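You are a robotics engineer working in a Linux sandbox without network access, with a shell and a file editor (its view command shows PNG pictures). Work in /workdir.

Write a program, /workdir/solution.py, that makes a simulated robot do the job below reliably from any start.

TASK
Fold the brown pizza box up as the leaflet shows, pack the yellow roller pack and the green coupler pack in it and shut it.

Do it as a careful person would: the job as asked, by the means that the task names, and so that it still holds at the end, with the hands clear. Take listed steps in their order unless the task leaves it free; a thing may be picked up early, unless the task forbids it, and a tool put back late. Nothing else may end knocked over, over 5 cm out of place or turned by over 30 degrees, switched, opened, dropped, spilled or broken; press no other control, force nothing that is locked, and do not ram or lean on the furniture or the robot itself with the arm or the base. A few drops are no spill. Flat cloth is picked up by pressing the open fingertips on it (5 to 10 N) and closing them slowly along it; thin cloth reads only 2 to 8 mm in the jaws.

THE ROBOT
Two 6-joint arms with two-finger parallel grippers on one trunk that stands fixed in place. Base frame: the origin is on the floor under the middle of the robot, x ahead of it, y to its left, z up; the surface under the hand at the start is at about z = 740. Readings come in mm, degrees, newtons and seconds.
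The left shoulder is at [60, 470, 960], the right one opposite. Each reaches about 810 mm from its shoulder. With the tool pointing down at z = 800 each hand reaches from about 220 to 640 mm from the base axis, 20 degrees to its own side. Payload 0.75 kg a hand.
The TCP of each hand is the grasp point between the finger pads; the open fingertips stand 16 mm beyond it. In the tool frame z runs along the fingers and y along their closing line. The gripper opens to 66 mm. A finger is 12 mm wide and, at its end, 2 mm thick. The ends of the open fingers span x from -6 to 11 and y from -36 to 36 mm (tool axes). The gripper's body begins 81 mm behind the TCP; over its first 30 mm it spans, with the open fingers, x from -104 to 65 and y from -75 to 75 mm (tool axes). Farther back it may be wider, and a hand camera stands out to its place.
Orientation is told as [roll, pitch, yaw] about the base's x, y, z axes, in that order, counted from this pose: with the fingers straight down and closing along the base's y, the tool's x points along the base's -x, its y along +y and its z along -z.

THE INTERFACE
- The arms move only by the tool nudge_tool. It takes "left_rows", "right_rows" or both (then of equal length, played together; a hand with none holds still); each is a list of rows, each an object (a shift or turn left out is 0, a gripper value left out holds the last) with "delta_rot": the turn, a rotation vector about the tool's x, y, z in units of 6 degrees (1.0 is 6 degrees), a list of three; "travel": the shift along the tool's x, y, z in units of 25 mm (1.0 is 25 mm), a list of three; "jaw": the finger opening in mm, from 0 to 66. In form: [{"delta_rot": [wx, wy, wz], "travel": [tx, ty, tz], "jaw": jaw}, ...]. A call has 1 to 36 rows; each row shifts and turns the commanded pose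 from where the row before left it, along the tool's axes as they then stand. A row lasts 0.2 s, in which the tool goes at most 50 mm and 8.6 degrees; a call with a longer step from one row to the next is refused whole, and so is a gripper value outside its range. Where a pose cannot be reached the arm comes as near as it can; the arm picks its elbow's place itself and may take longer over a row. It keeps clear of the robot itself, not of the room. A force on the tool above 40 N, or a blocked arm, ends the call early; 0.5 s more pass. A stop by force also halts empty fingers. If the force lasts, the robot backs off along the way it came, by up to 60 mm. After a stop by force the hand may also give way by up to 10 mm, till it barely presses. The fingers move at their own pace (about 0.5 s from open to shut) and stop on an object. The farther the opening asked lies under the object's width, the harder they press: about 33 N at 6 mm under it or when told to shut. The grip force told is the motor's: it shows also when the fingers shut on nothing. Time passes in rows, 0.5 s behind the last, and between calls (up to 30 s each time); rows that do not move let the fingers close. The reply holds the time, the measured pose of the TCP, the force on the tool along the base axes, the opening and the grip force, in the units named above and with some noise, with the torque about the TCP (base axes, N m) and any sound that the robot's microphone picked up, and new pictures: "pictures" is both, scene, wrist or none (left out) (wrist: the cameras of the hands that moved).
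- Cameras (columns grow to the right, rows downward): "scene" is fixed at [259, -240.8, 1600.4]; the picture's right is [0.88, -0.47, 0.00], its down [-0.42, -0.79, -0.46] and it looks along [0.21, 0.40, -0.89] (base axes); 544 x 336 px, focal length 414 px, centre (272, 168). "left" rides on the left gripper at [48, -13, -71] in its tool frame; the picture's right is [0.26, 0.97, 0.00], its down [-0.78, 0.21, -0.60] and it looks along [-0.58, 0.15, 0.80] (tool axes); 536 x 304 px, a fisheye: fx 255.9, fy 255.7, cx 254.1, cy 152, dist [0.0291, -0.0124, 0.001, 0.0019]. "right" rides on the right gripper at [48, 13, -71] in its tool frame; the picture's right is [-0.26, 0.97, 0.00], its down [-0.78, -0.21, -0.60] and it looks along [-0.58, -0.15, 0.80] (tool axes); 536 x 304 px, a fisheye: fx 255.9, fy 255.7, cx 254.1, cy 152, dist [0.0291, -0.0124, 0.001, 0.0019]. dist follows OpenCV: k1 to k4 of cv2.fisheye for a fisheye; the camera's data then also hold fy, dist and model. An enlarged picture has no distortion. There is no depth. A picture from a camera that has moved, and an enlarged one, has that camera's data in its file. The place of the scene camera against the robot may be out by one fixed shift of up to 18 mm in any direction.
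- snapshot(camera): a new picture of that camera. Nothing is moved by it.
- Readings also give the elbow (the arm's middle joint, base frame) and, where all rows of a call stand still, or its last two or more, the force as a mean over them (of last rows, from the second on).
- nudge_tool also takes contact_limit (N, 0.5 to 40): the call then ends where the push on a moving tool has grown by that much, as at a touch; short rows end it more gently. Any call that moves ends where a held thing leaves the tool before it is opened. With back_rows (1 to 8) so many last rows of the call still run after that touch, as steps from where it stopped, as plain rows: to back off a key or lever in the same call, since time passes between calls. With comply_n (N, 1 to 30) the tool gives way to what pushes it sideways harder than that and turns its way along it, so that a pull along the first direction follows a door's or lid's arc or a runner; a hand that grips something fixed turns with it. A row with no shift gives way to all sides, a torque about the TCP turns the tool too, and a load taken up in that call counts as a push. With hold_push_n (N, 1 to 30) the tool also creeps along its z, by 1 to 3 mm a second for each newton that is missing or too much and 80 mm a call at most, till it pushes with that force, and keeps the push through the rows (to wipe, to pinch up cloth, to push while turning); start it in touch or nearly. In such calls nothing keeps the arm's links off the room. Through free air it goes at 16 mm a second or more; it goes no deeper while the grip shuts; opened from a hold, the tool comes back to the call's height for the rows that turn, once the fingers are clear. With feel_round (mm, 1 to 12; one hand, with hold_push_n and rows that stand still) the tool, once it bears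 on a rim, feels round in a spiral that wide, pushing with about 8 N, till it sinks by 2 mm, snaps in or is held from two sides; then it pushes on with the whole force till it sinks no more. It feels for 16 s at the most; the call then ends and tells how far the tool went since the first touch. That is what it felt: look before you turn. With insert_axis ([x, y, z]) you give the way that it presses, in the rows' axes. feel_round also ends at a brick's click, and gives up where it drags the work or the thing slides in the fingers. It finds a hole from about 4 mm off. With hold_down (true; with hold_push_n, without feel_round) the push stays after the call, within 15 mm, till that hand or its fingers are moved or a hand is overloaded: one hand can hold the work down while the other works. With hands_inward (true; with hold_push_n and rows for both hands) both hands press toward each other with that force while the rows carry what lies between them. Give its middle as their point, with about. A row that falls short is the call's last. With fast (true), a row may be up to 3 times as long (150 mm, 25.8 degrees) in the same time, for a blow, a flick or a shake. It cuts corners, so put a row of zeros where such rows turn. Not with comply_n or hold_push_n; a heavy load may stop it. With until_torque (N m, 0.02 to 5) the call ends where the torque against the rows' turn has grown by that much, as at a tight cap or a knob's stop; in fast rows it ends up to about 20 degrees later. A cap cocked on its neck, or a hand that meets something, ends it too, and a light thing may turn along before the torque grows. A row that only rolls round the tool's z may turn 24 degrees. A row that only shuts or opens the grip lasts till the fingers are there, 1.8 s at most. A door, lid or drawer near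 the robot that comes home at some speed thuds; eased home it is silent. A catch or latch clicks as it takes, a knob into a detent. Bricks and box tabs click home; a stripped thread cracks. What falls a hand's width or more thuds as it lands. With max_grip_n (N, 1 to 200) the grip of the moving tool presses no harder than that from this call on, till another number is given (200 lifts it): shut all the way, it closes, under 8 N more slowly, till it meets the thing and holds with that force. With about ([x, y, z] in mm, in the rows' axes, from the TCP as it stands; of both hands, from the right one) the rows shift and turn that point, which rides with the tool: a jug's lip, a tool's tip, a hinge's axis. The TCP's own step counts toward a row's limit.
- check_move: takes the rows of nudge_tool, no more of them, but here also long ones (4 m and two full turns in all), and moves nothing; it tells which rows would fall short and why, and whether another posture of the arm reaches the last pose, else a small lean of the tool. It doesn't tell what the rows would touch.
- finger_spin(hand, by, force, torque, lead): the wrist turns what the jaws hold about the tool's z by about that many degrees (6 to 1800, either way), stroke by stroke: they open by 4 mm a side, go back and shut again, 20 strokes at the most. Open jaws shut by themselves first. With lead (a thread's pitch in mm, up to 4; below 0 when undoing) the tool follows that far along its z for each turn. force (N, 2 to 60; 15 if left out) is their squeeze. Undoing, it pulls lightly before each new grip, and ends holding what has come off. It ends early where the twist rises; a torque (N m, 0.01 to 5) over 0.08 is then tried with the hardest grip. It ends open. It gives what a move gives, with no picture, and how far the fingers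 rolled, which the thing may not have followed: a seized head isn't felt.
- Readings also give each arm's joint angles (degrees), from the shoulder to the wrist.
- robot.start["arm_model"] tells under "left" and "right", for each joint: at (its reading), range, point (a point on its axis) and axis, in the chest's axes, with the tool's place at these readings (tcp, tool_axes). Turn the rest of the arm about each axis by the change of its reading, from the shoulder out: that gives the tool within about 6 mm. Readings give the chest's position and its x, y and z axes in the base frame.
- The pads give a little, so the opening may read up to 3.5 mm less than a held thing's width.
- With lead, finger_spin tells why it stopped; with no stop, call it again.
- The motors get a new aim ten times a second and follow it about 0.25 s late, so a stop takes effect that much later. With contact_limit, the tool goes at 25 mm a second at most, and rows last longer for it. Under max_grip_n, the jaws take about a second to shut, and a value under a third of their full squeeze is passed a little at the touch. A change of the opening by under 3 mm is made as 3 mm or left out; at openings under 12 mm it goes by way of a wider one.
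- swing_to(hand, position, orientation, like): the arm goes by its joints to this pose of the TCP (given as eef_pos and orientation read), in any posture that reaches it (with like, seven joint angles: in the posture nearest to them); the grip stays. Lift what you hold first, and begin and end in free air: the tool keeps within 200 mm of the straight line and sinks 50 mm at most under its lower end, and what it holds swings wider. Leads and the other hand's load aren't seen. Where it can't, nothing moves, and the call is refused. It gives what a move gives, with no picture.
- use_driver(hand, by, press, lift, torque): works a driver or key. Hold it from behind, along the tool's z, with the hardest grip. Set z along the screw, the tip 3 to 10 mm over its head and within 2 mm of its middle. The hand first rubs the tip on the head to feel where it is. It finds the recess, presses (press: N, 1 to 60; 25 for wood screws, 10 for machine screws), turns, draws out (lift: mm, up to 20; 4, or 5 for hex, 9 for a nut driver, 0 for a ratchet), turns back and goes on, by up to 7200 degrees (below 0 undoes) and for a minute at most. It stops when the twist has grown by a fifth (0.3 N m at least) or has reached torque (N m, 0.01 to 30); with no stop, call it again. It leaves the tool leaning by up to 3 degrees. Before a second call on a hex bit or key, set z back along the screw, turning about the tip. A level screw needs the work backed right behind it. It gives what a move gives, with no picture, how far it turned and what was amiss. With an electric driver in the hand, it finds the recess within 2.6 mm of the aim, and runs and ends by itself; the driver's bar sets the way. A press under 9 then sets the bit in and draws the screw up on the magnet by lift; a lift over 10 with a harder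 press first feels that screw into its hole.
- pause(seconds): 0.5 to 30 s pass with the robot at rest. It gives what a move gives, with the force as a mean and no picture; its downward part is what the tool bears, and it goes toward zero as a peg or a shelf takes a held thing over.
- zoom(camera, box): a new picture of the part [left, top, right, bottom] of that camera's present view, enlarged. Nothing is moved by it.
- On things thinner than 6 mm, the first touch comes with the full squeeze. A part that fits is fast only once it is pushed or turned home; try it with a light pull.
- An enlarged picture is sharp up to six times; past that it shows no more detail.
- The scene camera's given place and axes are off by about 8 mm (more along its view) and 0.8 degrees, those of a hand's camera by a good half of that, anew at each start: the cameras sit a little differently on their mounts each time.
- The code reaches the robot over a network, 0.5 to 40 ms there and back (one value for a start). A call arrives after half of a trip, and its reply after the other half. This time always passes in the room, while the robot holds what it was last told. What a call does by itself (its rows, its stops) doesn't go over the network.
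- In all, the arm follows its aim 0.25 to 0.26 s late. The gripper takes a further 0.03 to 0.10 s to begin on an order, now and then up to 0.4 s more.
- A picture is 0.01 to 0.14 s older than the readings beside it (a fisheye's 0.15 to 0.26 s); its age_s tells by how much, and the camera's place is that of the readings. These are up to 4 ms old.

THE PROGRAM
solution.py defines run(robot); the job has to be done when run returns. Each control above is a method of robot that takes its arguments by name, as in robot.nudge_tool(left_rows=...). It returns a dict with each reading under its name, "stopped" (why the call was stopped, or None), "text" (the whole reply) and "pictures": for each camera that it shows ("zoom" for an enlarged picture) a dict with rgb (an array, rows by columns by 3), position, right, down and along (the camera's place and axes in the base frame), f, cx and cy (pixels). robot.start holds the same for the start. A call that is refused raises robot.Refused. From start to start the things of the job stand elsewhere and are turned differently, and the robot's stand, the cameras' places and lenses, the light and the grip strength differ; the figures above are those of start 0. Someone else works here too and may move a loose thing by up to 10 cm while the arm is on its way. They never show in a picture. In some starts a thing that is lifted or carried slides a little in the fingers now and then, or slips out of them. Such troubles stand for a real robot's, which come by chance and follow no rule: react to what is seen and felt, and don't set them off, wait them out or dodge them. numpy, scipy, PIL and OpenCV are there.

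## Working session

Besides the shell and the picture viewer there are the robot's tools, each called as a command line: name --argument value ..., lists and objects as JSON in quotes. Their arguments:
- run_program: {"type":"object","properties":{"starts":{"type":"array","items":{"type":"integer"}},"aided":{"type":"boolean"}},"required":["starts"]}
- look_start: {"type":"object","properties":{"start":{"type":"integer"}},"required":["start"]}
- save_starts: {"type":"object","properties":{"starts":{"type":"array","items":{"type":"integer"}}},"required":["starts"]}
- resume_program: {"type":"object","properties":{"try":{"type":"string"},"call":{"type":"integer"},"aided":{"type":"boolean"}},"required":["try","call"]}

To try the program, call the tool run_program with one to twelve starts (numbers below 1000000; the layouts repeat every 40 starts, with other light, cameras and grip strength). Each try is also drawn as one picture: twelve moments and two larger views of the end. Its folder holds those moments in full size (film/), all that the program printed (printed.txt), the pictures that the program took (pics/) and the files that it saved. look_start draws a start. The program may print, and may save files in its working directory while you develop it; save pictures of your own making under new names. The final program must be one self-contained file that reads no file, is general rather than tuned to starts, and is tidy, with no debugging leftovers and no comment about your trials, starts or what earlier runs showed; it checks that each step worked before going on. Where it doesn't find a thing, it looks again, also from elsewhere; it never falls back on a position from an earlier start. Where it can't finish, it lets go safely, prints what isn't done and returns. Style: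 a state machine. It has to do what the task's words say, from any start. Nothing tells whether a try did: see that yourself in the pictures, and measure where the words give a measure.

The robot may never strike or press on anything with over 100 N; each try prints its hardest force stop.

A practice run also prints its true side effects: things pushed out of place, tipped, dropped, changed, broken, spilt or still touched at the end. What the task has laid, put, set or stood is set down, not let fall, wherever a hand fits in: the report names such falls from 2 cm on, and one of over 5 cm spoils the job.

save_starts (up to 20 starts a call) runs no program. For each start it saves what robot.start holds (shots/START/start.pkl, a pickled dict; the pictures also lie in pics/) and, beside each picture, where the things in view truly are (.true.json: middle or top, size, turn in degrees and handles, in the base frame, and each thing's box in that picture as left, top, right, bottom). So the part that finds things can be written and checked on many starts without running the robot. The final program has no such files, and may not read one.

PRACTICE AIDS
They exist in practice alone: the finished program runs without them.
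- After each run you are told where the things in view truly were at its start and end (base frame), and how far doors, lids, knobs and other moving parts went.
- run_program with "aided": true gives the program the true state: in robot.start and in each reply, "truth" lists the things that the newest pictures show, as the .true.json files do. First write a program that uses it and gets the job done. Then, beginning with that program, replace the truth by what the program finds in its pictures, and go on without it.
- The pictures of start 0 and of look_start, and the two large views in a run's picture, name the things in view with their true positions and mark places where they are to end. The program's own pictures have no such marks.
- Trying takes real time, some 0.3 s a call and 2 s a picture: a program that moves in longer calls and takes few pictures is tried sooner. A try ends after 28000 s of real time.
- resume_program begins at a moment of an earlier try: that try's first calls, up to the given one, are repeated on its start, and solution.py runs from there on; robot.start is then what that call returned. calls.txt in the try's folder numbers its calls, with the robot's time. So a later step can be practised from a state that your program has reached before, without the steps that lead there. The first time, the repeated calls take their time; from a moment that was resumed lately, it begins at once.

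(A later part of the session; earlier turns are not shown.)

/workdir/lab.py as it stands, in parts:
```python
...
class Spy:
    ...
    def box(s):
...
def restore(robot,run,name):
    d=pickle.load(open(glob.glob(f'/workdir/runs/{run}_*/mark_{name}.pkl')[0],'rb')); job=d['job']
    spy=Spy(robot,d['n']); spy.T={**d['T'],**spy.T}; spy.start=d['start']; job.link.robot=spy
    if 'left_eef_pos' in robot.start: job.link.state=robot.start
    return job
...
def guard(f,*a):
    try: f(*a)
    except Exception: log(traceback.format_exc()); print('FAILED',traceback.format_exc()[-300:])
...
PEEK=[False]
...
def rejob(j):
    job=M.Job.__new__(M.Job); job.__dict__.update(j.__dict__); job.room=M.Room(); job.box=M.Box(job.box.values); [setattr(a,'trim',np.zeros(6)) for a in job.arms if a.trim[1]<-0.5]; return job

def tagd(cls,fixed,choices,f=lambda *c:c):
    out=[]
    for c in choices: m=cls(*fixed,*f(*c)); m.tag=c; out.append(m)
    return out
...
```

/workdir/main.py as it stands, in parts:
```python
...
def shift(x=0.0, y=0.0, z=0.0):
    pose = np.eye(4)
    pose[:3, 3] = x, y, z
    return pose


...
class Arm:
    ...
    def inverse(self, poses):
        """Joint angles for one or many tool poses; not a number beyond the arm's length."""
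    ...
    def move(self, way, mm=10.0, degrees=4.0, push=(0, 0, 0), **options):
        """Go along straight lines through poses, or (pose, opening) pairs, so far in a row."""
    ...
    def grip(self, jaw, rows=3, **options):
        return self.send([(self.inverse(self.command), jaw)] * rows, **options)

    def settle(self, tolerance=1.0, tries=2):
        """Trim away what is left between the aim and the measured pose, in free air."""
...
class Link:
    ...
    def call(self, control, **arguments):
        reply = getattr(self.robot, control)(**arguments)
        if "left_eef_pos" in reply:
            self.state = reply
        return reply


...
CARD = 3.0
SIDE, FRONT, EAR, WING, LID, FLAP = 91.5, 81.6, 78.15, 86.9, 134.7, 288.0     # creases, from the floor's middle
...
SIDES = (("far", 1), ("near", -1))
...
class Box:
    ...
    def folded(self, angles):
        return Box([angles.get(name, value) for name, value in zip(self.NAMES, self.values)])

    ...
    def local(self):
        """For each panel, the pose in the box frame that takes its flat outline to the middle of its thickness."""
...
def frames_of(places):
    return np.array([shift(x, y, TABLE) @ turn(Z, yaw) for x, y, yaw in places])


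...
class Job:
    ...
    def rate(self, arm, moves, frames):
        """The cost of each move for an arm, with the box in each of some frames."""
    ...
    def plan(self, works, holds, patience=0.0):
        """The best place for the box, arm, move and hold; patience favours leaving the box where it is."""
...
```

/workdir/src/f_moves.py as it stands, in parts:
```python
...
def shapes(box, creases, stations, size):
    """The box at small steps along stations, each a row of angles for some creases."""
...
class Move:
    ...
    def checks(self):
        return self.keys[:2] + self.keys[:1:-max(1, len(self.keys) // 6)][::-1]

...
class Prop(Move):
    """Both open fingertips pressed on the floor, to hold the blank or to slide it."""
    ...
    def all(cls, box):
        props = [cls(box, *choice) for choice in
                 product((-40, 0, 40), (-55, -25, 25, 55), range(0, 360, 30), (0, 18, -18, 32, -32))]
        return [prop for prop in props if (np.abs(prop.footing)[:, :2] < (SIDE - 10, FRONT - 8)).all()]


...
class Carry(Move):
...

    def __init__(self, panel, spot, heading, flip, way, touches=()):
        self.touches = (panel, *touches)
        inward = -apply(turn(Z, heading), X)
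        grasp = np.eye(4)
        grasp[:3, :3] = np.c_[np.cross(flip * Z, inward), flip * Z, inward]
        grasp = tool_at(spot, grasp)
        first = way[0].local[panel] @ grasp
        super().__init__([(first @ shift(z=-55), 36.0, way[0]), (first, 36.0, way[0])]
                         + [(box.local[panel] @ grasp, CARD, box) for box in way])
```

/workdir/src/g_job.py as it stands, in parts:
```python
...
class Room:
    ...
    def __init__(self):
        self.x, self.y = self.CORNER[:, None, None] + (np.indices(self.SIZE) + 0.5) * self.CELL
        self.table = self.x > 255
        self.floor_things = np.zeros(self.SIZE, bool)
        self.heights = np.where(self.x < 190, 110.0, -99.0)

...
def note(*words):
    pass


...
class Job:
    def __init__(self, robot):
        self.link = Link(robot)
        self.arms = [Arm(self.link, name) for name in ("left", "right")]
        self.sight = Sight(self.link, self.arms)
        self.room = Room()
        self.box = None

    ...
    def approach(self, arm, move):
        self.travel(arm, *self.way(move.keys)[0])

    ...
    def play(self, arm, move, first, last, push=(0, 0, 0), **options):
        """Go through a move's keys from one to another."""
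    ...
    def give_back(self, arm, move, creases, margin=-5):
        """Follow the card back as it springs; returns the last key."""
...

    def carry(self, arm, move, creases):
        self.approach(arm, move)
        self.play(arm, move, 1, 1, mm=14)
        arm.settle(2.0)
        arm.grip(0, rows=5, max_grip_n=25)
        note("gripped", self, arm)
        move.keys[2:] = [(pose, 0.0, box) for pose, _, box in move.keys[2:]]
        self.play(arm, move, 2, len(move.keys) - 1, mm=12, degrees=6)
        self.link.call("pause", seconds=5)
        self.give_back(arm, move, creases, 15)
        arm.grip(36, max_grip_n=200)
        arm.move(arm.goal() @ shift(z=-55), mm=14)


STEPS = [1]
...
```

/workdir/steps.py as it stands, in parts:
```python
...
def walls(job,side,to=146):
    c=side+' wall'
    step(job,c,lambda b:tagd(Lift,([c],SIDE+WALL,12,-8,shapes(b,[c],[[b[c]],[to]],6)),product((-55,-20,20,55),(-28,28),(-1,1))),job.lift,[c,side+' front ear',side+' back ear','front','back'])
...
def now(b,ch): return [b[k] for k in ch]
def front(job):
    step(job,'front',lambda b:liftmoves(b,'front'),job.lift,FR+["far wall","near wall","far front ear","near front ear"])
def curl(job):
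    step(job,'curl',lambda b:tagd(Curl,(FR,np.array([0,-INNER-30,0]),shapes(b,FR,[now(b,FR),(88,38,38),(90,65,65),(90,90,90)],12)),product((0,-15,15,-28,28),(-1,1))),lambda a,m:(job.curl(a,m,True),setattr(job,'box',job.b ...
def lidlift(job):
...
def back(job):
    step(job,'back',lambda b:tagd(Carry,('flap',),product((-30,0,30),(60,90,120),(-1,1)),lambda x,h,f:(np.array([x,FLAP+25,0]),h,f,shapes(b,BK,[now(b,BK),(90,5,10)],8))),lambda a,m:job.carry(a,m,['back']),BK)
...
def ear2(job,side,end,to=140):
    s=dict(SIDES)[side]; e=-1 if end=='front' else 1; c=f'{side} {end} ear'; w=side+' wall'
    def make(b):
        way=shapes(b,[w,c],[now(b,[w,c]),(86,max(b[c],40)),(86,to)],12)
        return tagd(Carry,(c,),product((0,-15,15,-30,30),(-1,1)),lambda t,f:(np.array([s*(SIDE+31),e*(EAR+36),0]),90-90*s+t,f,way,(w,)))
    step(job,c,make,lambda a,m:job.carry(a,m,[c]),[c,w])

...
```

```bash
cd /workdir && cat src/d_see.py src/e_sight.py
```

```text
# ---------------------------------------------------------------- pictures

def sample(image, pixels):
    """Bilinear samples of an image; zero outside it."""
    grid = (pixels.reshape(-1, pixels.shape[-2], 2) - 0.5).astype(np.float32)
    return cv2.remap(image, grid, None, cv2.INTER_LINEAR).reshape(pixels.shape[:-1] + image.shape[2:])


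def steepest_fall(image, pixels, normals, reach, usable=None):
    """For each pixel, where along its normal the image falls most steeply, and by how much."""
    offsets = np.arange(-reach - 1, reach + 1.01, 0.5)
    line = pixels[:, None] + offsets[None, :, None] * normals[:, None]
    along = normals[:, None, ::-1] * [1, -1]
    profile = sum(sample(image, line + k * along) for k in (-1, 0, 1)) / 3
    fall = profile[:, :-2] - profile[:, 2:]
    if usable is not None:
        good = sample(usable, line) > 0.99
        fall = fall * (good[:, :-2] & good[:, 2:] & good[:, [len(offsets) // 2]])
    best = np.clip(fall.argmax(axis=1), 1, fall.shape[1] - 2)
    a, b, c = (fall[np.arange(len(best)), best + k] for k in (-1, 0, 1))
    peak = offsets[best + 1] + 0.5 * np.clip(0.5 * (a - c) / np.minimum(a - 2 * b + c, -1e-6), -1, 1)
    return pixels + peak[:, None] * normals, np.where((a > 0) & (c > 0), b, 0)


class View:
    """A picture, the pose of its camera (right, down, along) and how far that pose is trusted."""

    def __init__(self, picture, blind=None, doubt=(1.0, 0.2)):
        self.rgb = picture["rgb"].astype(np.float32)
        self.lens = {key: picture[key] for key in ("f", "fy", "cx", "cy", "dist") if key in picture}
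        self.told = shift(*picture["position"])
        self.told[:3, :3] = Rotation.from_matrix(np.c_[picture["right"], picture["down"], picture["along"]]).as_matrix()
        self.pose = self.told
        self.doubt = np.repeat(doubt, 3)
        self.brightness = cv2.GaussianBlur(self.rgb.max(axis=2), (0, 0), 0.7)
        self.warmth = cv2.GaussianBlur(self.rgb[..., 0] - self.rgb[..., 2], (0, 0), 0.7)
        self.usable = np.ones_like(self.warmth) if blind is None else 1 - blind.astype(np.float32)
        self.evidence = self.rim_usable = self.contrast = None

    def project(self, points, pose=None):
        x, y, z = np.moveaxis(apply(invert(self.pose if pose is None else pose), points), -1, 0)
        lens = self.lens
        if "dist" in lens:
            radius = np.hypot(x, y) + 1e-9
            angle = np.minimum(np.arctan2(radius, z), 1.5)
            scale = angle * (1 + sum(k * angle ** (2 * n + 2) for n, k in enumerate(lens["dist"]))) / radius
        else:
            scale = 1 / np.maximum(z, 1.0)
        return np.stack([lens["cx"] + lens["f"] * scale * x, lens["cy"] + lens.get("fy", lens["f"]) * scale * y], -1)

    def normals(self, points, along, outward, pose=None):
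        """The pixels of points on an edge, and the edge's outward normals there."""
        pixels = self.project(points, pose)
        normals = unit(self.project(points + 0.1 * along, pose) - pixels)[:, ::-1] * [1, -1]
        sense = np.sum(normals * (self.project(points + 0.1 * outward, pose) - pixels), axis=1, keepdims=True)
        return pixels, normals * np.sign(sense)

    def draw(self, outlines, pose=None):
        mask = np.zeros(self.warmth.shape, np.uint8)
        corners = np.round(np.clip(self.project(np.vstack(outlines), pose) - 0.5, -2000, 2000) * 16).astype(np.int32)
        for polygon in np.split(corners, np.cumsum([len(outline) for outline in outlines])[:-1]):
            cv2.fillPoly(mask, [polygon], 1, shift=4)
        return mask

    def classify(self, card=None):
        """Rate each pixel from 1 (brown card) to -1 (table); dark grey things, as the arms, rate 0."""
        colour = self.warmth / (self.brightness + 8)
        lit = (self.usable > 0) & (self.brightness > 0.35 * np.percentile(self.brightness, 90))
        near = np.ones_like(lit) if card is None else cv2.dilate(card, np.ones((61, 61), np.uint8)) > 0
        if (lit & near).sum() < 2000:
            near = np.ones_like(lit)
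        values = colour[lit & near]
        low, high = np.percentile(values, [8, 92])
        for _ in range(4):
            split = (low + high) / 2
            low, high = np.median(values[values <= split]), np.median(values[values >= split])
        high = max(high, low + 0.2)
        rating = np.clip((colour - (low + high) / 2) / (0.3 * (high - low)), -1, 1)
        table = np.percentile(self.brightness[lit & near & (rating < 0)], 70)
        trust = np.clip((self.brightness / table - np.where(rating > 0, 0.12, 0.55)) / 0.15, 0, 1)
        coloured = self.rgb[..., 1] > 1.15 * self.rgb[..., 0] + 25
        self.evidence = (rating * trust * self.usable * ~coloured).astype(np.float32)
        dark = ((rating < 0) & (self.brightness < 0.4 * table)).astype(np.uint8)
        robot = cv2.dilate(cv2.morphologyEx(dark, cv2.MORPH_OPEN, np.ones((5, 5), np.uint8)), np.ones((7, 7), np.uint8))
        self.rim_usable = self.usable * (1 - robot)
        self.contrast = (high - low) * table

    def overlap(self, outlines, pose=None):
        return float(self.evidence.ravel() @ self.draw(outlines, pose).ravel())

    def find_rim(self, box, pose, reach):
        """Match the box's visible rim samples with edges: their numbers, the edge pixels, normals and weights."""
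        eye = pose[:3, 3]
        points, outward = box.rim(eye)
        along = np.cross(outward, box.panels()[RIM_OWNER, :3, 2])
        away = unit(np.cross(along, points - eye))
        steep = np.sum(away * outward, axis=1)
        behind = box.first_hit(eye, points + 3.5 * away * np.sign(steep)[:, None])
        clear = (box.first_hit(eye, points) > -2) & (behind > 12) & (abs(steep) > 0.15)
        numbers = np.flatnonzero(clear)
        if not len(numbers):
            return numbers, np.zeros((0, 2)), np.zeros((0, 2)), np.zeros(0)
        pixels, normals = self.normals(points[numbers], along[numbers], outward[numbers], pose)
        edges, fall = steepest_fall(self.warmth, pixels, normals, reach, self.rim_usable)
        found = fall > 0.08 * self.contrast
        weights = np.where(np.isinf(behind[numbers]), 1.0, 0.5)
        return numbers[found], edges[found], normals[found], weights[found]


def descend(score, spreads, rounds=3):
    """Maximise a score from zero by searching each value in turn, over ever finer grids."""
    values, active = np.zeros(len(spreads)), np.flatnonzero(spreads)
    for fineness in 0.5 ** np.arange(rounds):
        for k in active:
            trials = [values + np.eye(len(values))[k] * step * spreads[k] * fineness
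                      for step in (0, -0.4, 0.4, -0.8, 0.8, -1.2, 1.2, -1.8, 1.8, -2.4, 2.4)]
            values = max(trials, key=score)
    return values


def refine(box, spreads, views, start, reaches):
    """Fit the box and small twists of the cameras to the edges in the views.

    The unknowns are the box's values and six for each view; spreads and the views' doubts are their priors.
    Returns the unknowns, their information matrix and the share of the rim samples that fit.
    """
    prior = np.concatenate([spreads] + [view.doubt for view in views])
    active, count = np.flatnonzero(prior), len(spreads)

    def state(x):
        poses = [view.pose @ twist(x[count + 6 * k:count + 6 * k + 6]) for k, view in enumerate(views)]
        return Box(box.values + x[:count]), poses

    def misses(x, matches):
        moved, poses = state(x)
        return np.concatenate([np.sum((view.project(moved.rim(pose[:3, 3])[0][numbers], pose) - edges) * normals, 1)
                               for view, pose, (numbers, edges, normals, _) in zip(views, poses, matches)])

    x = start.copy()
    for reach in reaches:
        moved, poses = state(x)
        matches = [view.find_rim(moved, pose, reach) for view, pose in zip(views, poses)]
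        weights = np.concatenate([match[3] for match in matches])
        miss = misses(x, matches)
        slopes = np.array([(misses(x + np.eye(len(x))[k] * 0.01, matches) - miss) / 0.01 for k in active]).T
        step = np.zeros(len(active))
        for _ in range(4):
            trust = weights / (1 + ((miss + slopes @ step) / (reach / 4)) ** 2) / 0.7 ** 2
            information = (slopes.T * trust) @ slopes + np.diag(prior[active] ** -2.0)
            step = -np.linalg.solve(information, (slopes.T * trust) @ miss + x[active] / prior[active] ** 2)
        x[active] += step
    return x, information, int(np.sum(abs(miss + slopes @ step) < 0.8))


def locate_camera(view, box, search):
    """The pose of a view's camera against the flat blank, its information matrix and the edges that fit."""
    outlines = box.outlines()
    view.classify(view.draw(outlines))

    def score(turns):
        return view.overlap(outlines, view.pose @ twist(np.r_[0, 0, 0, turns]))

    span = np.linspace(-search, search, 11)
    coarse = max((np.array([a, b, 0.0]) for a in span for b in span), key=score)
    turns = coarse + descend(lambda v: score(coarse + v), search * np.array([0.12, 0.12, 0.2]))
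    fixed = np.zeros(len(box.values))
    x, information, fitting = refine(box, fixed, [view], np.r_[fixed, 0, 0, 0, turns], (14, 11, 8, 6, 4, 2.5, 2))
    return view.pose @ twist(x[-6:]), information, fitting


def finger_edges(gap):
    """The outlines of the fingers' ends as a hand camera sees them: points, directions along and outward."""
    rows = []
    for s in (-1, 1):
        y = s * (gap / 2 + 0.6)
        far, near = np.array([-0.333, s * 0.086, -1]), np.array([0.22, s * 0.377, -1])
        rows += [([TIP_X - TIP_HALF, y, TIP_Z] + d * far, far, (-1, -s, 0)) for d in np.arange(2, 40, 3)]
        rows += [([TIP_X + TIP_HALF, y, TIP_Z] + d * near, near, (1, 0.2 * s, 0.3)) for d in np.arange(2, 26, 2)]
        rows += [((TIP_X + x, y, TIP_Z), X, (0, -s, 0.3)) for x in np.linspace(-4, 4, 6)]
    return [np.array(column, float) for column in zip(*rows)]


def match_fingers(view, brightness, told, gap):
    """Find the open fingers in a hand camera that is told to sit at a pose in the tool frame.

    Returns the camera's twist from there, and a function that gives the misses in pixels for any twist.
    """
    points, along, outward = finger_edges(gap)
    dark = -cv2.GaussianBlur(np.minimum(brightness, 110), (0, 0), 1.5)
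    _, normals = view.normals(points, along, outward, told)
    shifts = np.mgrid[-16:16.1:1.5, -16:16.1:1.5, -20:20.1:2.5].reshape(3, -1).T
    pixels = view.project(points - shifts[:, None], told)
    score = (sample(dark, pixels - 3 * normals) - sample(dark, pixels + 3 * normals)).sum(axis=1)
    mount = np.r_[shifts[score.argmax()] @ told[:3, :3], 0, 0, 0]
    for reach in (5, 3, 2):
        pixels, normals = view.normals(points, along, outward, told @ twist(mount))
        edges, fall = steepest_fall(-brightness, pixels, normals, reach)

        def misses(v):
            return np.sum((view.project(points, told @ twist(v)) - edges) * normals, axis=1)[fall > 6]

        mount = least_squares(lambda v: np.r_[misses(v) / 0.3, v[:3] / 8, v[3:] / 0.4], mount, loss="cauchy").x
    return mount, misses


def hidden_by_fingers(brightness):
    """The pixels of a hand camera that are dark in every picture: the fingers and the lens's rim."""
    dark = (brightness < 0.5 * np.median(brightness[:80])).astype(np.uint8)
    dark = cv2.morphologyEx(dark, cv2.MORPH_CLOSE, np.ones((25, 25), np.uint8))
    return cv2.dilate(dark, np.ones((7, 7), np.uint8)) > 0


def find_box(view, box, reach, turns):
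    """The box's place in a view of the whole table, by trying its shape at all shifts and turns up to some size."""
    cell, size = 5.0, 170
    view.classify(view.draw(box.outlines()) if reach < 200 else None)
    span = np.arange(-reach - size * cell / 2, reach + size * cell / 2 + 1, cell)
    plane = np.stack([*np.meshgrid(box["x"] + span, box["y"] + span), np.full((len(span),) * 2, TABLE + CARD)], axis=-1)
    seen = sample(view.evidence, view.project(plane))
    eye, best = view.pose[:3, 3], (-np.inf,)
    for yaw in box["yaw"] + np.arange(-turns, turns + 0.1, 2):
        shape = np.zeros((size, size), np.uint8)
        for outline in box.placed(box["x"], box["y"], yaw).outlines():
            shadow = eye + (outline - eye) * (TABLE + CARD - eye[2]) / (outline[:, 2:] - eye[2])
            cv2.fillPoly(shape, [np.round((shadow[:, :2] - box.values[:2]) / cell + size / 2).astype(np.int32)], 1)
        template = 3.0 * shape - 2.0 * cv2.dilate(shape, np.ones((9, 9), np.uint8))
        _, score, _, cells = cv2.minMaxLoc(cv2.matchTemplate(seen, template.astype(np.float32), cv2.TM_CCORR))
        best = max(best, (score / abs(template).sum(), *box.values[:2] - reach + cell * np.array(cells), yaw))
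    return box.placed(*best[1:]), best[0]


# ---------------------------------------------------------------- cameras and calibration

class Sight:
    """The three cameras, and their calibration together with the arms on the flat blank."""

    def __init__(self, link, arms):
        self.link, self.arms = link, arms
        self.whole = View(link.state["pictures"]["scene"])
        self.correction = np.eye(4)     # takes the scene camera's told pose to its true one

    def overview(self):
        view = View(self.link.call("snapshot", camera="scene")["pictures"]["scene"], doubt=(0.3, 0.02))
        view.pose = self.correction @ view.told
        return view

    def close_up(self, points, margin=15):
        """An enlarged scene picture that holds these points."""
        pixels = self.whole.project(points, self.correction @ self.whole.told)
        size = np.array(self.whole.warmth.shape[::-1], float)
        low, high = pixels.min(axis=0) - margin, pixels.max(axis=0) + margin
        span = size * np.clip(((high - low) / size).max(), 1 / 6, 1)
        corner = np.clip((low + high - span) / 2, 0, size - span)
        reply = self.link.call("zoom", camera="scene", box=[*corner.tolist(), *(corner + span).tolist()])
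        view = View(reply["pictures"]["zoom"], doubt=(0.3, 0.02))
        view.pose = self.correction @ view.told
        return view

    def from_hand(self, arm):
        view = View(self.link.call("snapshot", camera=arm.name)["pictures"][arm.name], arm.blind, doubt=(1.2, 0.3))
        view.pose = arm.eye(arm.pose())
        return view

    def viewpoints(self, arm, box, count):
        """Tool poses over the blank that show much of its rim and differ as much as can be in the joints."""
        lens = View(self.link.robot.start["pictures"][arm.name])
        height, width = lens.warmth.shape
        rim = box.rim(apply(box.frame(), 500 * Z))[0]
        rim = rim[np.isinf(box.first_hit(apply(box.frame(), 5000 * Z), rim + 5 * box.rim(Z)[1]))]
        random, found = np.random.default_rng(0), []
        for _ in range(2500):
            point = apply(box.frame(), random.uniform((-110, -270, 60), (50, 280, 130)))
            toward = np.arctan2(*(arm.shoulder - point)[1::-1]) / RAD
            pose = tool_at(point, leaning(toward + random.uniform(-70, 70), random.uniform(0, 35), random.uniform(0, 360)))
            q = arm.inverse(pose)
            if not (32 < q[2] < 145 and 25 < q[4] < 115 and abs(q[5]) < 135 and q[1] < 66 and point[0] > 270):
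                continue
            u, v = lens.project(rim, arm.eye(pose)).T
            near = np.linalg.norm(rim - point, axis=1) < 300
            seen = near & (u > 30) & (u < width - 30) & (v > 15) & (v < 0.55 * height + 0.35 * abs(u - width / 2))
            found.append((seen.sum(), q))
        if len(found) < 3 * count:
            raise Failure(f"the {arm.name} hand cannot get a view of the blank")
        found.sort(key=lambda item: -item[0])
        pool = np.array([q for _, q in found[:max(3 * count, len(found) // 3)]])
        scaled, chosen = pool / [12, 12, 20, 15, 15, 50], [0]
        while len(chosen) < count:
            chosen.append(np.linalg.norm(scaled[:, None] - scaled[chosen], axis=2).min(axis=1).argmax())
        first = arm.raised(pool[0], 190)
        return [arm.forward(q) for q in [first, *sorted(pool[chosen], key=lambda q: q[5])]]

    def survey(self, arm, box, count=10):
        """Pictures of the blank from a hand, each with the joint readings."""
        shots = []
        for pose in self.viewpoints(arm, box, count):
            arm.go(pose, 60)
            shots.append((arm.joints() - arm.offset, self.from_hand(arm)))
        arm.go(arm.rest_pose(), 130)
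        return shots

    def fit_arms(self, box, sightings, fingers):
        """Fit joint offsets, camera mounts and the blank's place to the cameras' poses over the blank."""
        def misses(x):
            frame = box.placed(*x[24:]).frame()
            parts = [(x[24:] - start[24:]) / [40, 40, 4]]
            for arm, (offset, mount) in zip(self.arms, x[:24].reshape(2, 2, 6)):
                parts += [offset / 2.0, mount / np.repeat([7.0, 0.6], 3), fingers[arm.name](mount) / 2.0]
                seat = arm.camera @ twist(mount)
                parts += [weight @ untwist(invert(frame @ camera) @ arm.forward(q + offset) @ seat)
                          for q, camera, weight in sightings[arm.name]]
            return np.concatenate(parts)

        start = np.r_[np.ravel([(arm.offset, arm.mount) for arm in self.arms]), box.values[:3]]
        x = least_squares(misses, start, loss="cauchy", f_scale=2.5, max_nfev=25).x
        for arm, (offset, mount) in zip(self.arms, x[:24].reshape(2, 2, 6)):
            arm.aim, arm.offset, arm.mount = arm.aim + offset - arm.offset, offset, mount
        return box.placed(*x[24:])

    def calibrate(self, box, shots):
        """Calibrate the arms from their surveys; returns the blank's place and how many pictures agree."""
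        fingers, sightings = {}, {arm.name: [] for arm in self.arms}
        for arm in self.arms:
            views = [view for _, view in shots[arm.name]]
            brightness = np.percentile([view.brightness for view in views], 75, axis=0).astype(np.float32)
            arm.blind = hidden_by_fingers(brightness)
            arm.mount, fingers[arm.name] = match_fingers(views[0], brightness, arm.camera, arm.gap())
        for thorough in (False, True):
            for arm in self.arms:
                kept = sightings[arm.name] = []
                for q, view in shots[arm.name]:
                    view.usable = 1 - arm.blind.astype(np.float32)
                    view.pose, view.doubt = arm.eye(arm.forward(q + arm.offset)), np.repeat([20.0, 5.0], 3)
                    search = 2 if thorough else 6 if len(kept) > 1 else 16
                    camera, information, fitting = locate_camera(view, box, search)
                    if fitting >= 35:
                        spread = np.linalg.inv(information) * 4 + np.diag(np.repeat([1.0, 0.25], 3) ** 2)
                        kept.append((q, invert(box.frame()) @ camera, np.linalg.cholesky(np.linalg.inv(spread)).T))
                        if not thorough and len(kept) in (1, 2, 4):
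                            box = self.fit_arms(box, sightings, fingers)
                box = self.fit_arms(box, sightings, fingers)
        self.errors = {arm.name: np.array([weight @ untwist(invert(box.frame() @ camera) @ arm.eye(arm.forward(q + arm.offset)))
                                           for q, camera, weight in sightings[arm.name]]) for arm in self.arms}
        return box, min(int(np.sum(np.linalg.norm(e.reshape(-1, 6), axis=1) < 5)) for e in self.errors.values())

    def align_scene(self, box):
        """Correct the scene camera's pose so that it sees the flat blank where the hands do."""
        for search in (4.0, 0.3):
            view = self.close_up(np.vstack(box.outlines()), margin=8 + 6 * search)
            view.doubt = np.repeat([20.0, 1.0], 3)
            camera, _, fitting = locate_camera(view, box, search)
            self.correction = camera @ invert(view.told)
        return fitting

    def track(self, box, spreads, views):
        """The box that fits the views best, within spreads (by name) of the given one, and the edges that fit."""
        spreads = np.array([spreads.get(name, 0.0) for name in Box.NAMES])
        for view in views:
            view.classify(view.draw(box.outlines()))

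        def score(change):
            outlines = Box(box.values + change).outlines()
            prior = np.sum((change / np.maximum(spreads, 1e-9)) ** 2)
            return sum(view.overlap(outlines) for view in views) - 12 * prior

        start = np.r_[descend(score, spreads), np.zeros(6 * len(views))]
        x, information, fitting = refine(box, spreads, views, start, (7, 5, 3, 2))
        self.doubts = dict(zip(np.array(Box.NAMES)[spreads > 0], np.sqrt(np.diag(np.linalg.inv(information)))))
        return Box(box.values + x[:len(spreads)]), fitting
```

```bash
cd /workdir && ls runs | tail -8 && cat runs/037*/log.txt | tail -40 && ls runs/037*/ && cat shots/6/pics/*scene.true.json | head -c 5000
```

```text
031_start6
032_start6
033_start6
034_start6
035_start0
035_start6
036_start6
037_start6
== front t 838.2
plan 24.7 [393.7  66.3  -3.7] right (-15, -28, -1, 0.4) crowd 0.0 hold [ 0. 25.] 32.0
508 look [394.3  66.2  -3.7] err [-0.1 -3.  -0.6] fit 138  | FW=86 FFE=78 FBE=79 NW=83 NFE=77 NBE=78
  513 down e [-1  1  2] g 66 F 20 | front=0.0 top=-0.0 inner=-0.0 FW=86 NW=83 FFE=78 NFE=77
  515 edge e [ 3 -1  2] g 66 F 29 | front=0.0 top=-0.0 inner=-0.0 FW=86 NW=83 FFE=78 NFE=77
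  517 rock e [5 0 2] g 66 F 34 | front=2.3 top=0.7 inner=0.4 FW=86 NW=83 FFE=78 NFE=77
  519 yaw e [7 0 2] g 66 F 32 | front=2.2 top=0.8 inner=0.5 FW=86 NW=83 FFE=78 NFE=77
  521 up e [ 5 -1 -3] g 66 F 10 | front=3.1 top=1.6 inner=1.2 FW=86 NW=83 FFE=78 NFE=77
  523 insist e [5 1 1] g 66 F 13 [10, 9, 8] 0.0 | front=13 top=6.8 inner=5.9 FW=86 NW=83 FFE=78 NFE=77
  525 insist e [ 2 -1  1] g 49 F 7 [22, 14, 12] -0.3 | front=27 top=10 inner=9 FW=86 NW=83 FFE=78 NFE=77
  527 insist e [ 2 -2  1] g 32 F 12 [42, 17, 13] -0.3 | front=47 top=9 inner=8.4 FW=83 NW=81 FFE=81 NFE=79
  529 insist e [2 0 1] g 30 F 12 [65, 17, 13] 0.1 | front=72 top=9 inner=8.1 FW=83 NW=79 FFE=86 NFE=85
  531 insist e [ 2 -1 -1] g 30 F 16 [89, 17, 13] 0.0 | front=91 top=14 inner=12 FW=82 NW=79 FFE=98 NFE=95
  533 insist e [ 2 -2 -2] g 30 F 18 [95, 17, 13] 0.4 | front=92 top=23 inner=13 FW=82 NW=79 FFE=107 NFE=101
  535 insist e [ 2 -2 -2] g 30 F 15 [95, 17, 13] 1.1 | front=92 top=23 inner=13 FW=82 NW=79 FFE=107 NFE=101
  537 insist e [ 2 -2 -2] g 30 F 13 [95, 17, 13] 1.6 | front=92 top=23 inner=13 FW=82 NW=79 FFE=107 NFE=101
  539 insist e [ 3 -1 -2] g 30 F 18 [95, 17, 13] 2.1 | front=92 top=24 inner=13 FW=83 NW=79 FFE=108 NFE=101
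  541 insist e [ 3 -1 -2] g 30 F 12 [95, 17, 13] 2.2 | front=92 top=24 inner=13 FW=83 NW=79 FFE=108 NFE=101
  543 insist e [ 3  0 -2] g 30 F 12 [95, 17, 13] 2.2 | front=92 top=24 inner=13 FW=83 NW=79 FFE=108 NFE=101
550 look [396.5  65.6  -3.3] err [-0.5 -3.4 -0.3] fit 155 front=50±0.7 top=-1±7.2 inner=22±7.2 FW=80±0.3 FFE=92±27.3 NW=76±0.3 NFE=106±12.5 | front=51 top=11 FW=83 FFE=82 FBE=79 NW=79 NFE=79 NBE=78
MARK front 550 t 901.6
calls.txt
film
film.png
log.txt
mark_front.pkl
ov508_0.png
ov550_0.png
pics
pk513.png
pk515.png
pk517.png
pk519.png
pk521.png
pk523.png
pk525.png
pk527.png
pk529.png
pk531.png
pk533.png
pk535.png
pk537.png
pk539.png
pk541.png
pk543.png
printed.txt
solution.py
{"time_s": 0.0, "things": [{"name": "brown pizza box", "centre": [380.0, 126.0, 741.0], "size": [183.0, 163.0, 3.0], "yaw": -5.0, "tilt": 0, "foot_top_z": [740.0, 743.0], "box": [182, 127, 282, 191]}, {"name": "yellow roller pack", "centre": [556.0, -203.0, 757.0], "size": [70.0, 46.0, 17.0], "yaw": 99.0, "tilt": 0, "foot_top_z": [749.0, 766.0], "box": [356, 231, 405, 278]}, {"name": "brown pizza box inside", "top": [381.0, 128.0, 743.0], "size": [156.0, 126.0], "yaw": -5.0}, {"name": "green coupler pack", "centre": [447.0, -221.0, 757.0], "size": [62.0, 50.0, 16.0], "yaw": 99.0, "tilt": 0, "foot_top_z": [749.0, 765.0], "box": [301, 257, 348, 304]}, {"name": "brown pizza box back wall", "centre": [390.0, 234.0, 741.0], "moves": "turns", "axis": [1.0, -0.08, 0.0], "pivot": [387.0, 208.0, 741.0], "now": -0.0, "shut_open": [90.0, 0.0], "box": [180, 113, 264, 138]}, {"name": "brown pizza box left back ear", "centre": [272.0, 244.0, 741.0], "handles": [[284.0, 265.0, 741.0]], "moves": "turns", "axis": [1.0, -0.08, 0.0], "pivot": [269.0, 214.0, 741.0], "now": 0.0, "shut_open": [90.0, 0.0], "box":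 [158, 125, 181, 143]}, {"name": "brown pizza box left side", "centre": [263.0, 136.0, 741.0], "moves": "turns", "axis": [0.08, 1.0, 0.0], "pivot": [289.0, 134.0, 741.0], "now": -0.0, "shut_open": [90.0, 0.0], "box": [158, 139, 190, 195]}, {"name": "brown pizza box right back ear", "centre": [507.0, 224.0, 741.0], "handles": [[505.0, 247.0, 741.0]], "moves": "turns", "axis": [1.0, -0.08, 0.0], "pivot": [505.0, 194.0, 741.0], "now": 0.0, "shut_open": [90.0, 0.0], "box": [260, 110, 286, 127]}, {"name": "brown pizza box right side", "centre": [498.0, 117.0, 741.0], "moves": "turns", "axis": [-0.08, -1.0, 0.0], "pivot": [472.0, 119.0, 741.0], "now": 0.0, "shut_open": [90.0, 0.0], "box": [265, 124, 307, 176]}, {"name": "brown pizza box lid", "centre": [398.0, 337.0, 741.0], "moves": "turns", "axis": [1.0, -0.08, 0.0], "pivot": [392.0, 261.0, 741.0], "now": 0.0, "shut_open": [90.0, 0.0], "box": [176, 78, 257, 123]}, {"name": "brown pizza box front wall", "centre": [371.0, 19.0, 741.0], "moves": "turns", "axis": [-1.0, 0.08, 0.0], "pivot": [374.0, 45.0, 741.0], "now": -0.0, "shut_open": [90.0, 0.0], "box": [190, 176, 289, 212]}, {"name": "brown pizza box left lid wing", "centre": [291.0, 349.0, 741.0], "handles": [[276.0, 363.0, 741.0]], "moves": "turns", "axis": [0.08, 1.0, 0.0], "pivot": [312.0, 344.0, 741.0], "now": 0.0, "shut_open": [90.0, 0.0], "box": [166, 88, 182, 123]}, {"name": "brown pizza box left front ear", "centre": [254.0, 29.0, 741.0], "handles": [[262.0, 6.0, 741.0]], "moves": "turns", "axis": [-1.0, 0.08, 0.0], "pivot": [256.0, 58.0, 741.0], "now": -0.0, "shut_open": [90.0, 0.0], "box": [163, 190, 192, 217]}, {"name": "brown pizza box right lid wing", "centre": [506.0, 331.0, 741.0], "handles": [[523.0, 342.0, 741.0]], "moves": "turns", "axis": [-0.08, -1.0, 0.0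], "pivot": [485.0, 330.0, 741.0], "now": 0.0, "shut_open": [90.0, 0.0], "box": [246, 80, 271, 112]}, {"name": "brown pizza box wall top", "centre": [369.0, -11.0, 741.0], "moves": "turns", "axis": [-1.0, 0.08, 0.0], "pivot": [369.0, -8.0, 741.0], "now": -0.0, "shut_open": [90.0, 0.0], "box": [195, 195, 288, 213]}, {"name": "brown pizza box right front ear", "centre": [489.0, 9.0, 741.0], "handles": [[483.0, -13.0, 741.0]], "moves": "turns", "axis": [-1.0, 0.08, 0.0], "pivot": [492.0, 39.0, 741.0], "now": -0.0, "shut_open": [90.0, 0.0], "box": [283, 171, 311, 197]}]}
```

```bash
cd /workdir && ls view pics start0/pics | head -60; ls runs/037*/film; tail -3 runs/037*/calls.txt | cut -c1-300
```

```text
pics:

start0/pics:
000_left.json
000_left.png
000_right.json
000_right.png
000_scene.json
000_scene.png

view:
a.png
b.png
m.png
00_513s.png
01_542s.png
02_571s.png
03_604s.png
04_641s.png
05_675s.png
06_712s.png
07_750s.png
08_795s.png
09_838s.png
10_883s.png
11_902s.png
548 896.7 s nudge_tool
549 901.6 s nudge_tool
550 901.6 s zoom
```

View /workdir/runs/037_start6/pk543.png

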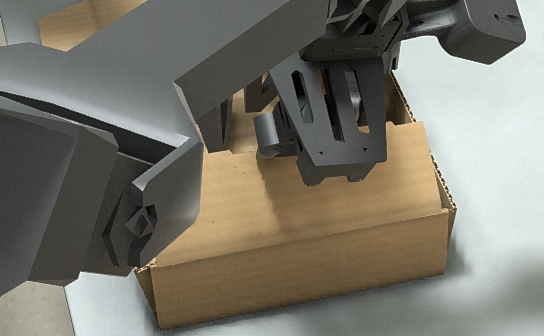

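View /workdir/start0/pics/000_scene.png

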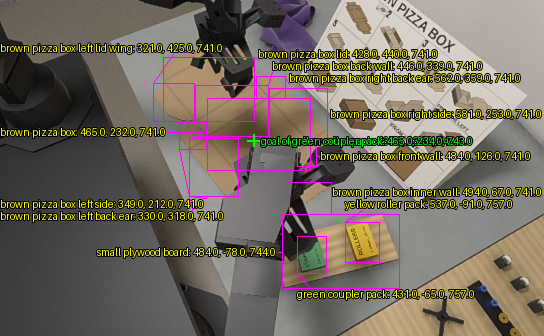

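```bash
cd /workdir && python3 - <<'E'
import re
s=open('src/g_job.py').read()
s=s.replace('''    def carry(self, arm, move, creases):
        self.approach(arm, move)
        self.play(arm, move, 1, 1, mm=14)
        arm.settle(2.0)
        arm.grip(0, rows=5, max_grip_n=25)
        note("gripped", self, arm)
        move.keys[2:] = [(pose, 0.0, box) for pose, _, box in move.keys[2:]]
        self.play(arm, move, 2, len(move.keys) - 1, mm=12, degrees=6)
        self.link.call("pause", seconds=5)
        self.give_back(arm, move, creases, 15)
        arm.grip(36, max_grip_n=200)
''','''    def carry(self, arm, move, creases):
        self.approach(arm, move)
        self.play(arm, move, 1, 1, mm=14)
        arm.settle(2.0)
        arm.grip(0, rows=5, max_grip_n=25)
        note("gripped", self, arm)
        move.keys[2:] = [(pose, 0.0, box) for pose, _, box in move.keys[2:]]
        self.play(arm, move, 2, move.peak, mm=12, degrees=6)
        self.link.call("pause", seconds=4)
        note("dwelt", self, arm)
        self.play(arm, move, move.peak + 1, len(move.keys) - 1, mm=12, degrees=6)
        self.box = self.box.folded({name: move.keys[-1][2][name] for name in creases})
        arm.grip(36, max_grip_n=200)
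''')
open('src/g_job.py','w').write(s)
s=open('src/f_moves.py').read()
s=s.replace('''    def __init__(self, panel, spot, heading, flip, way, touches=()):
        self.touches = (panel, *touches)
''','''    def __init__(self, panel, spot, heading, flip, way, back, touches=()):
        self.touches, self.peak = (panel, *touches), len(way) + 1
''').replace("+ [(box.local[panel] @ grasp, CARD, box) for box in way])","+ [(box.local[panel] @ grasp, CARD, box) for box in way + back[1:]])")
s=s.replace("return self.keys[:2] + self.keys[:1:-max(1, len(self.keys) // 6)][::-1]","last = getattr(self, 'peak', len(self.keys) - 1)\n        return self.keys[:2] + self.keys[last:1:-max(1, last // 6)][::-1]")
open('src/f_moves.py','w').write(s)
s=open('steps.py').read()
s=s.replace('''        way=shapes(b,[w,c],[now(b,[w,c]),(86,max(b[c],40)),(86,to)],12)
        return tagd(Carry,(c,),product((0,-15,15,-30,30),(-1,1)),lambda t,f:(np.array([s*(SIDE+31),e*(EAR+36),0]),90-90*s+t,f,way,(w,)))''','''        way=shapes(b,[w,c],[now(b,[w,c]),(88,max(b[c],40)),(88,to)],12); back=shapes(b,[w,c],[(88,to),(95,105),(95,95)],12)
        return tagd(Carry,(c,),product((0,-15,15,-30,30),(-1,1)),lambda t,f:(np.array([s*(SIDE+33),e*(EAR+37),0]),90-90*s+t,f,way,back,(w,)))''')
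open('steps.py','w').write(s)
E
cat > solution.py <<'E'
import sys; sys.path.insert(0,'/workdir')
from steps import *
def run(robot): guard(body,robot)
def body(robot):
    job=rejob(restore(robot,'020','slid')); PEEK[0]=True; STEPS[0]=1
    walls(job,'far',156); walls(job,'near',156)
    for side in ('far','near'):
        for end in ('front','back'): ear2(job,side,end,148)
    front(job)
E
python3 -c "import steps"; cat > t11.py <<'E'
E
```

```text
(no output)
```

resume_program --try "020_start6" --call 69 --aided true

```text
start 6: the program ran to its end; ended at 483 s after 237 calls; force stops 0; side effects: none; picture: runs/038_start6/film.png
truly, at the start (base frame, mm): brown pizza box middle [380.0, 126.0, 741.0], turned -5.0 degrees; yellow roller pack middle [556.0, -203.0, 757.0], turned 99.0 degrees; brown pizza box inside top [381.0, 128.0, 743.0], turned -5.0 degrees; green coupler pack middle [447.0, -221.0, 757.0], turned 99.0 degrees; brown pizza box back wall middle [390.0, 234.0, 741.0], turned to -0.0 degrees (shut 90.0, open 0.0); brown pizza box left back ear middle [272.0, 244.0, 741.0], turned to 0.0 degrees (shut 90.0, open 0.0); brown pizza box left side middle [263.0, 136.0, 741.0], turned to -0.0 degrees (shut 90.0, open 0.0); brown pizza box right back ear middle [507.0, 224.0, 741.0], turned to 0.0 degrees (shut 90.0, open 0.0); brown pizza box right side middle [498.0, 117.0, 741.0], turned to 0.0 degrees (shut 90.0, open 0.0); brown pizza box lid middle [398.0, 337.0, 741.0], turned to 0.0 degrees (shut 90.0, open 0.0); brown pizza box front wall middle [371.0, 19.0, 741.0], turned to -0.0 degrees (shut 90.0, open 0.0); brown pizza box left lid wing middle [291.0, 349.0, 741.0], turned to 0.0 degrees (shut 90.0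, open 0.0); brown pizza box left front ear middle [254.0, 29.0, 741.0], turned to -0.0 degrees (shut 90.0, open 0.0); brown pizza box right lid wing middle [506.0, 331.0, 741.0], turned to 0.0 degrees (shut 90.0, open 0.0); brown pizza box wall top middle [369.0, -11.0, 741.0], turned to -0.0 degrees (shut 90.0, open 0.0); brown pizza box right front ear middle [489.0, 9.0, 741.0], turned to -0.0 degrees (shut 90.0, open 0.0)
truly, at the end (base frame, mm): brown pizza box middle [341.0, 68.0, 742.0], turned -4.0 degrees; yellow roller pack middle [556.0, -203.0, 757.0], turned 99.0 degrees; brown pizza box inside top [341.0, 69.0, 743.0], turned -4.0 degrees; green coupler pack middle [447.0, -221.0, 757.0], turned 99.0 degrees; brown pizza box lid flap middle [365.0, 376.0, 742.0], turned to 0.0 degrees (shut 90.0, open 0.0); brown pizza box left lid wing middle [251.0, 290.0, 742.0], turned to 0.0 degrees (shut 90.0, open 0.0)
truly, parts that move: brown pizza box back wall turns from 90 (shut) to 0 (open) degrees: -0 at the start, -0 to 0.4 on the way, -0 at the end; brown pizza box left back ear turns from 90 (shut) to 0 (open) degrees: 0 at the start, -69.5 to 0.1 on the way, -36.5 at the end; brown pizza box left side turns from 90 (shut) to 0 (open) degrees: -0 at the start, -0 to 158.2 on the way, 91.5 at the end; brown pizza box right back ear turns from 90 (shut) to 0 (open) degrees: 0 at the start, -72.4 to 148.1 on the way, 85.4 at the end; brown pizza box right side turns from 90 (shut) to 0 (open) degrees: 0 at the start, 0 to 159.3 on the way, 91 at the end; brown pizza box lid turns from 90 (shut) to 0 (open) degrees: 0 at the start, -0.1 to 0 on the way, 0 at the end; brown pizza box front wall turns from 90 (shut) to 0 (open) degrees: -0 at the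 start, -0 to 0.2 on the way, 0 at the end; brown pizza box left lid wing turns from 90 (shut) to 0 (open) degrees: 0 at the start, 0 to 0 on the way, 0 at the end
FAILED lan(make(job.box),M.Prop.all(job.box) if hold else [],patience=10*k)
                        ~~~~~~~~^^^^^^^^^^^^^^^^^^^^^^^^^^^^^^^^^^^^^^^^^^^^^^^^^^^^^^^^^^^^^^^^^
  File "/workdir/main.py", line 1217, in plan
    raise Failure("the hands cannot reach it")
main.Failure: the hands cannot reach it
```

```bash
cd /workdir && cat $(ls -d runs/* | tail -1)/log.txt | grep -v insist | cut -c1-200 | tail -50
```

```text
  226 gripped e [ 1 -1  1] g 2 F 10 | FFE=-35 FW=87
  228 play e [-2  1  1] g 2 F 14 [148, 88] | FFE=145 FW=88
  230 dwelt e [-1  1  0] g 2 F 13 | FFE=146 FW=88
  232 play e [1 1 0] g 2 F 13 [95, 95] | FFE=96 FW=92
239 look [306.8  70.2  -7.2] err [-0.2 -1.8 -0.2] fit 183 FW=87±0.2 FFE=103±13.8 | FW=91 FFE=84 FBE=-36 NW=90 NFE=-26 NBE=-37
MARK far_front_ear 239 t 355.3
== far back ear t 355.3
plan 26.5 [340.   70.   -7.2] left (0, -1) crowd 0.0 hold [-40. -55.] 32.0
  247 slid e [ 2 -5  0] g 66 F 20 [ 0. 25.  3.] 0.0 0.1 | FBE=-36 FW=90
  want [340.   70.   -7.2]
252 look [341.1  65.1  -7. ] err [ 0.1 -1.9 -1. ] fit 170  | FW=90 FFE=84 FBE=-36 NW=90 NFE=-29 NBE=-37
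253 look [341.1  65.1  -7. ] err [ 0.1 -1.9 -1. ] fit 169  | FW=90 FFE=84 FBE=-36 NW=90 NFE=-29 NBE=-37
plan 16.9 [341.1  65.1  -7. ] left (0, -1) crowd 0.0 hold [-40. -55.] 32.0
260 look [341.   64.9  -7. ] err [-0.  -2.5 -0.5] fit 166  | FW=90 FFE=84 FBE=-36 NW=90 NFE=-29 NBE=-37
  264 play e [0 0 0] g 36 F 4 [-36, 90] | FBE=-36 FW=90
  266 gripped e [ 0  0 -2] g 2 F 4 | FBE=-35 FW=90
  268 play e [-1  5 -2] g 2 F 16 [148, 88] | FBE=148 FW=88
  270 dwelt e [ 0  5 -2] g 2 F 13 | FBE=148 FW=88
  272 play e [ 1  4 -2] g 2 F 13 [95, 95] | FBE=95 FW=92
279 look [339.6  66.6  -5.7] err [-0.4 -2.4 -0.7] fit 183 FW=88±0.2 FBE=95±30.0 | FW=91 FFE=84 FBE=85 NW=90 NFE=-29 NBE=-37
MARK far_back_ear 279 t 429.1
== near front ear t 429.1
plan 25.1 [339.6  66.6  -5.7] right (-15, -1) crowd 0.0 hold [ 0. 55.] 18.0
286 look [340.2  65.8  -5.7] err [-0.2 -2.4 -0.5] fit 140  | FW=91 FFE=84 FBE=85 NW=90 NFE=-29 NBE=-37
  289 play e [1 1 2] g 36 F 4 [-29, 90] | NFE=-29 NW=90
  292 gripped e [-1  0 -2] g 2 F 7 | NFE=-28 NW=90
  294 play e [ 4  0 -2] g 3 F 15 [148, 88] | NFE=141 NW=84
  296 dwelt e [ 4  0 -2] g 3 F 15 | NFE=141 NW=84
  298 play e [ 2 -1  1] g 2 F 8 [95, 95] | NFE=93 NW=92
306 look [340.8  65.1  -5.1] err [-0.2 -2.9 -1.1] fit 166 NW=92±0.7 NFE=56±17.7 | FW=91 FFE=84 FBE=85 NW=92 NFE=82 NBE=-36
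MARK near_front_ear 306 t 482.9
== near back ear t 482.9
plan inf
Traceback (most recent call last):
  File "/workdir/lab.py", line 59, in guard
    try: f(*a)
         ~^^^^
  File "solution.py", line 8, in body
    for end in ('front','back'): ear2(job,side,end,148)
                                 ~~~~^^^^^^^^^^^^^^^^^^
  File "/workdir/steps.py", line 31, in ear2
    step(job,c,make,lambda a,m:job.carry(a,m,[c]),[c,w])
    ~~~~^^^^^^^^^^^^^^^^^^^^^^^^^^^^^^^^^^^^^^^^^^^^^^^^
  File "/workdir/lab.py", line 92, in step
    place,arm,work,prop=job.plan(make(job.box),M.Prop.all(job.box) if hold else [],patience=10*k)
                        ~~~~~~~~^^^^^^^^^^^^^^^^^^^^^^^^^^^^^^^^^^^^^^^^^^^^^^^^^^^^^^^^^^^^^^^^^
  File "/workdir/main.py", line 1217, in plan
    raise Failure("the hands cannot reach it")
main.Failure: the hands cannot reach it
```

```bash
cd /workdir && python3 - <<'E'
s=open('src/f_moves.py').read()
s=s.replace("way, back, touches=()):","way, back, touches=(), gap=36.0):").replace("[(first @ shift(z=-55), 36.0, way[0]), (first, 36.0, way[0])]","[(first @ shift(z=-55), gap, way[0]), (first, gap, way[0])]")
open('src/f_moves.py','w').write(s)
s=open('steps.py').read()
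s=s.replace("way=shapes(b,[w,c],[now(b,[w,c]),(88,max(b[c],40)),(88,to)],12)","way=shapes(b,[w,c],[(b[w],b[c]+np.clip(-b[c],0,22)),(88,max(b[c],40)),(88,to)],12)").replace("way,back,(w,)))","way,back,(w,),62.0 if b[c]<-5 else 40.0))")
open('steps.py','w').write(s)
E
cat > t11.py <<'E'
from steps import *
import pickle,glob
d=pickle.load(open(glob.glob('/workdir/runs/038_*/mark_near_front_ear.pkl')[0],'rb')); job=rejob(d['job']); b=job.box
side,end,to='near','back',148
s=dict(SIDES)[side]; e=-1 if end=='front' else 1; c=f'{side} {end} ear'; w=side+' wall'
way=shapes(b,[w,c],[(b[w],b[c]+np.clip(-b[c],0,22)),(88,max(b[c],40)),(88,to)],12); back=shapes(b,[w,c],[(88,to),(95,105),(95,95)],12)
ms=tagd(Carry,(c,),product((0,-15,15,-30,30),(-1,1)),lambda t,f:(np.array([s*(SIDE+33),e*(EAR+37),0]),90-90*s+t,f,way,back,(w,),62.0))
fr=frames_of([b.values[:3]])
for m in ms:
    print(m.tag,m.crowding,[ (job.rate(a,[m],fr)[0,0], a.inverse(fr[0]@m.poses)[[1,-1],5]) for a in job.arms])
print(job.plan(ms,Prop.all(b)))
E
python3 t11.py
```

```text
(0, -1) 0.0 [(np.float64(8.214343218697252), array([152.9,  -1.7])), (np.float64(inf), array([nan, nan]))]
(0, 1) 0.0 [(np.float64(inf), array([-26.5, 178.3])), (np.float64(inf), array([nan, nan]))]
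(-15, -1) 0.0 [(np.float64(inf), array([128.7,  -1.4])), (np.float64(inf), array([  nan, 126.1]))]
(-15, 1) 0.0 [(np.float64(inf), array([-49.2, 178.6])), (np.float64(inf), array([  nan, -52.8]))]
(15, -1) 0.0 [(np.float64(16.09355714804397), array([161. ,  -2.8])), (np.float64(inf), array([nan, nan]))]
(15, 1) 0.0 [(np.float64(inf), array([-18.7, 177.1])), (np.float64(inf), array([nan, nan]))]
(-30, -1) 0.0 [(np.float64(inf), array([54.9, -1.4])), (np.float64(inf), array([  nan, 109.1]))]
(-30, 1) 0.0 [(np.float64(inf), array([-119.9,  178.6])), (np.float64(inf), array([  nan, -69.4]))]
(30, -1) 7.973086020818997 [(np.float64(inf), array([ 164.5, -155.7])), (np.float64(inf), array([-38.2,   nan]))]
(30, 1) 0.0 [(np.float64(inf), array([-15.4,  11.8])), (np.float64(inf), array([140.,  nan]))]
(array([340.8,  65.1,  -5.1]), <main.Arm object at 0x7f396d5d5940>, <main.Carry object at 0x7f3962db9cd0>, <main.Prop object at 0x7f3955a22c80>)
```

```bash
cd /workdir && cat > solution.py <<'E'
import sys; sys.path.insert(0,'/workdir')
from steps import *
def run(robot): guard(body,robot)
def body(robot):
    job=rejob(restore(robot,'038','near_front_ear')); PEEK[0]=True; STEPS[0]=1
    ear2(job,'near','back',148)
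    front(job)
    STEPS[0]=12
    curl(job)
E
sed -i 's/np.array(\[0,-INNER-30,0\])/np.array([0,-INNER-38,0])/' steps.py; python3 -c "import steps"
```

```text
(no output)
```

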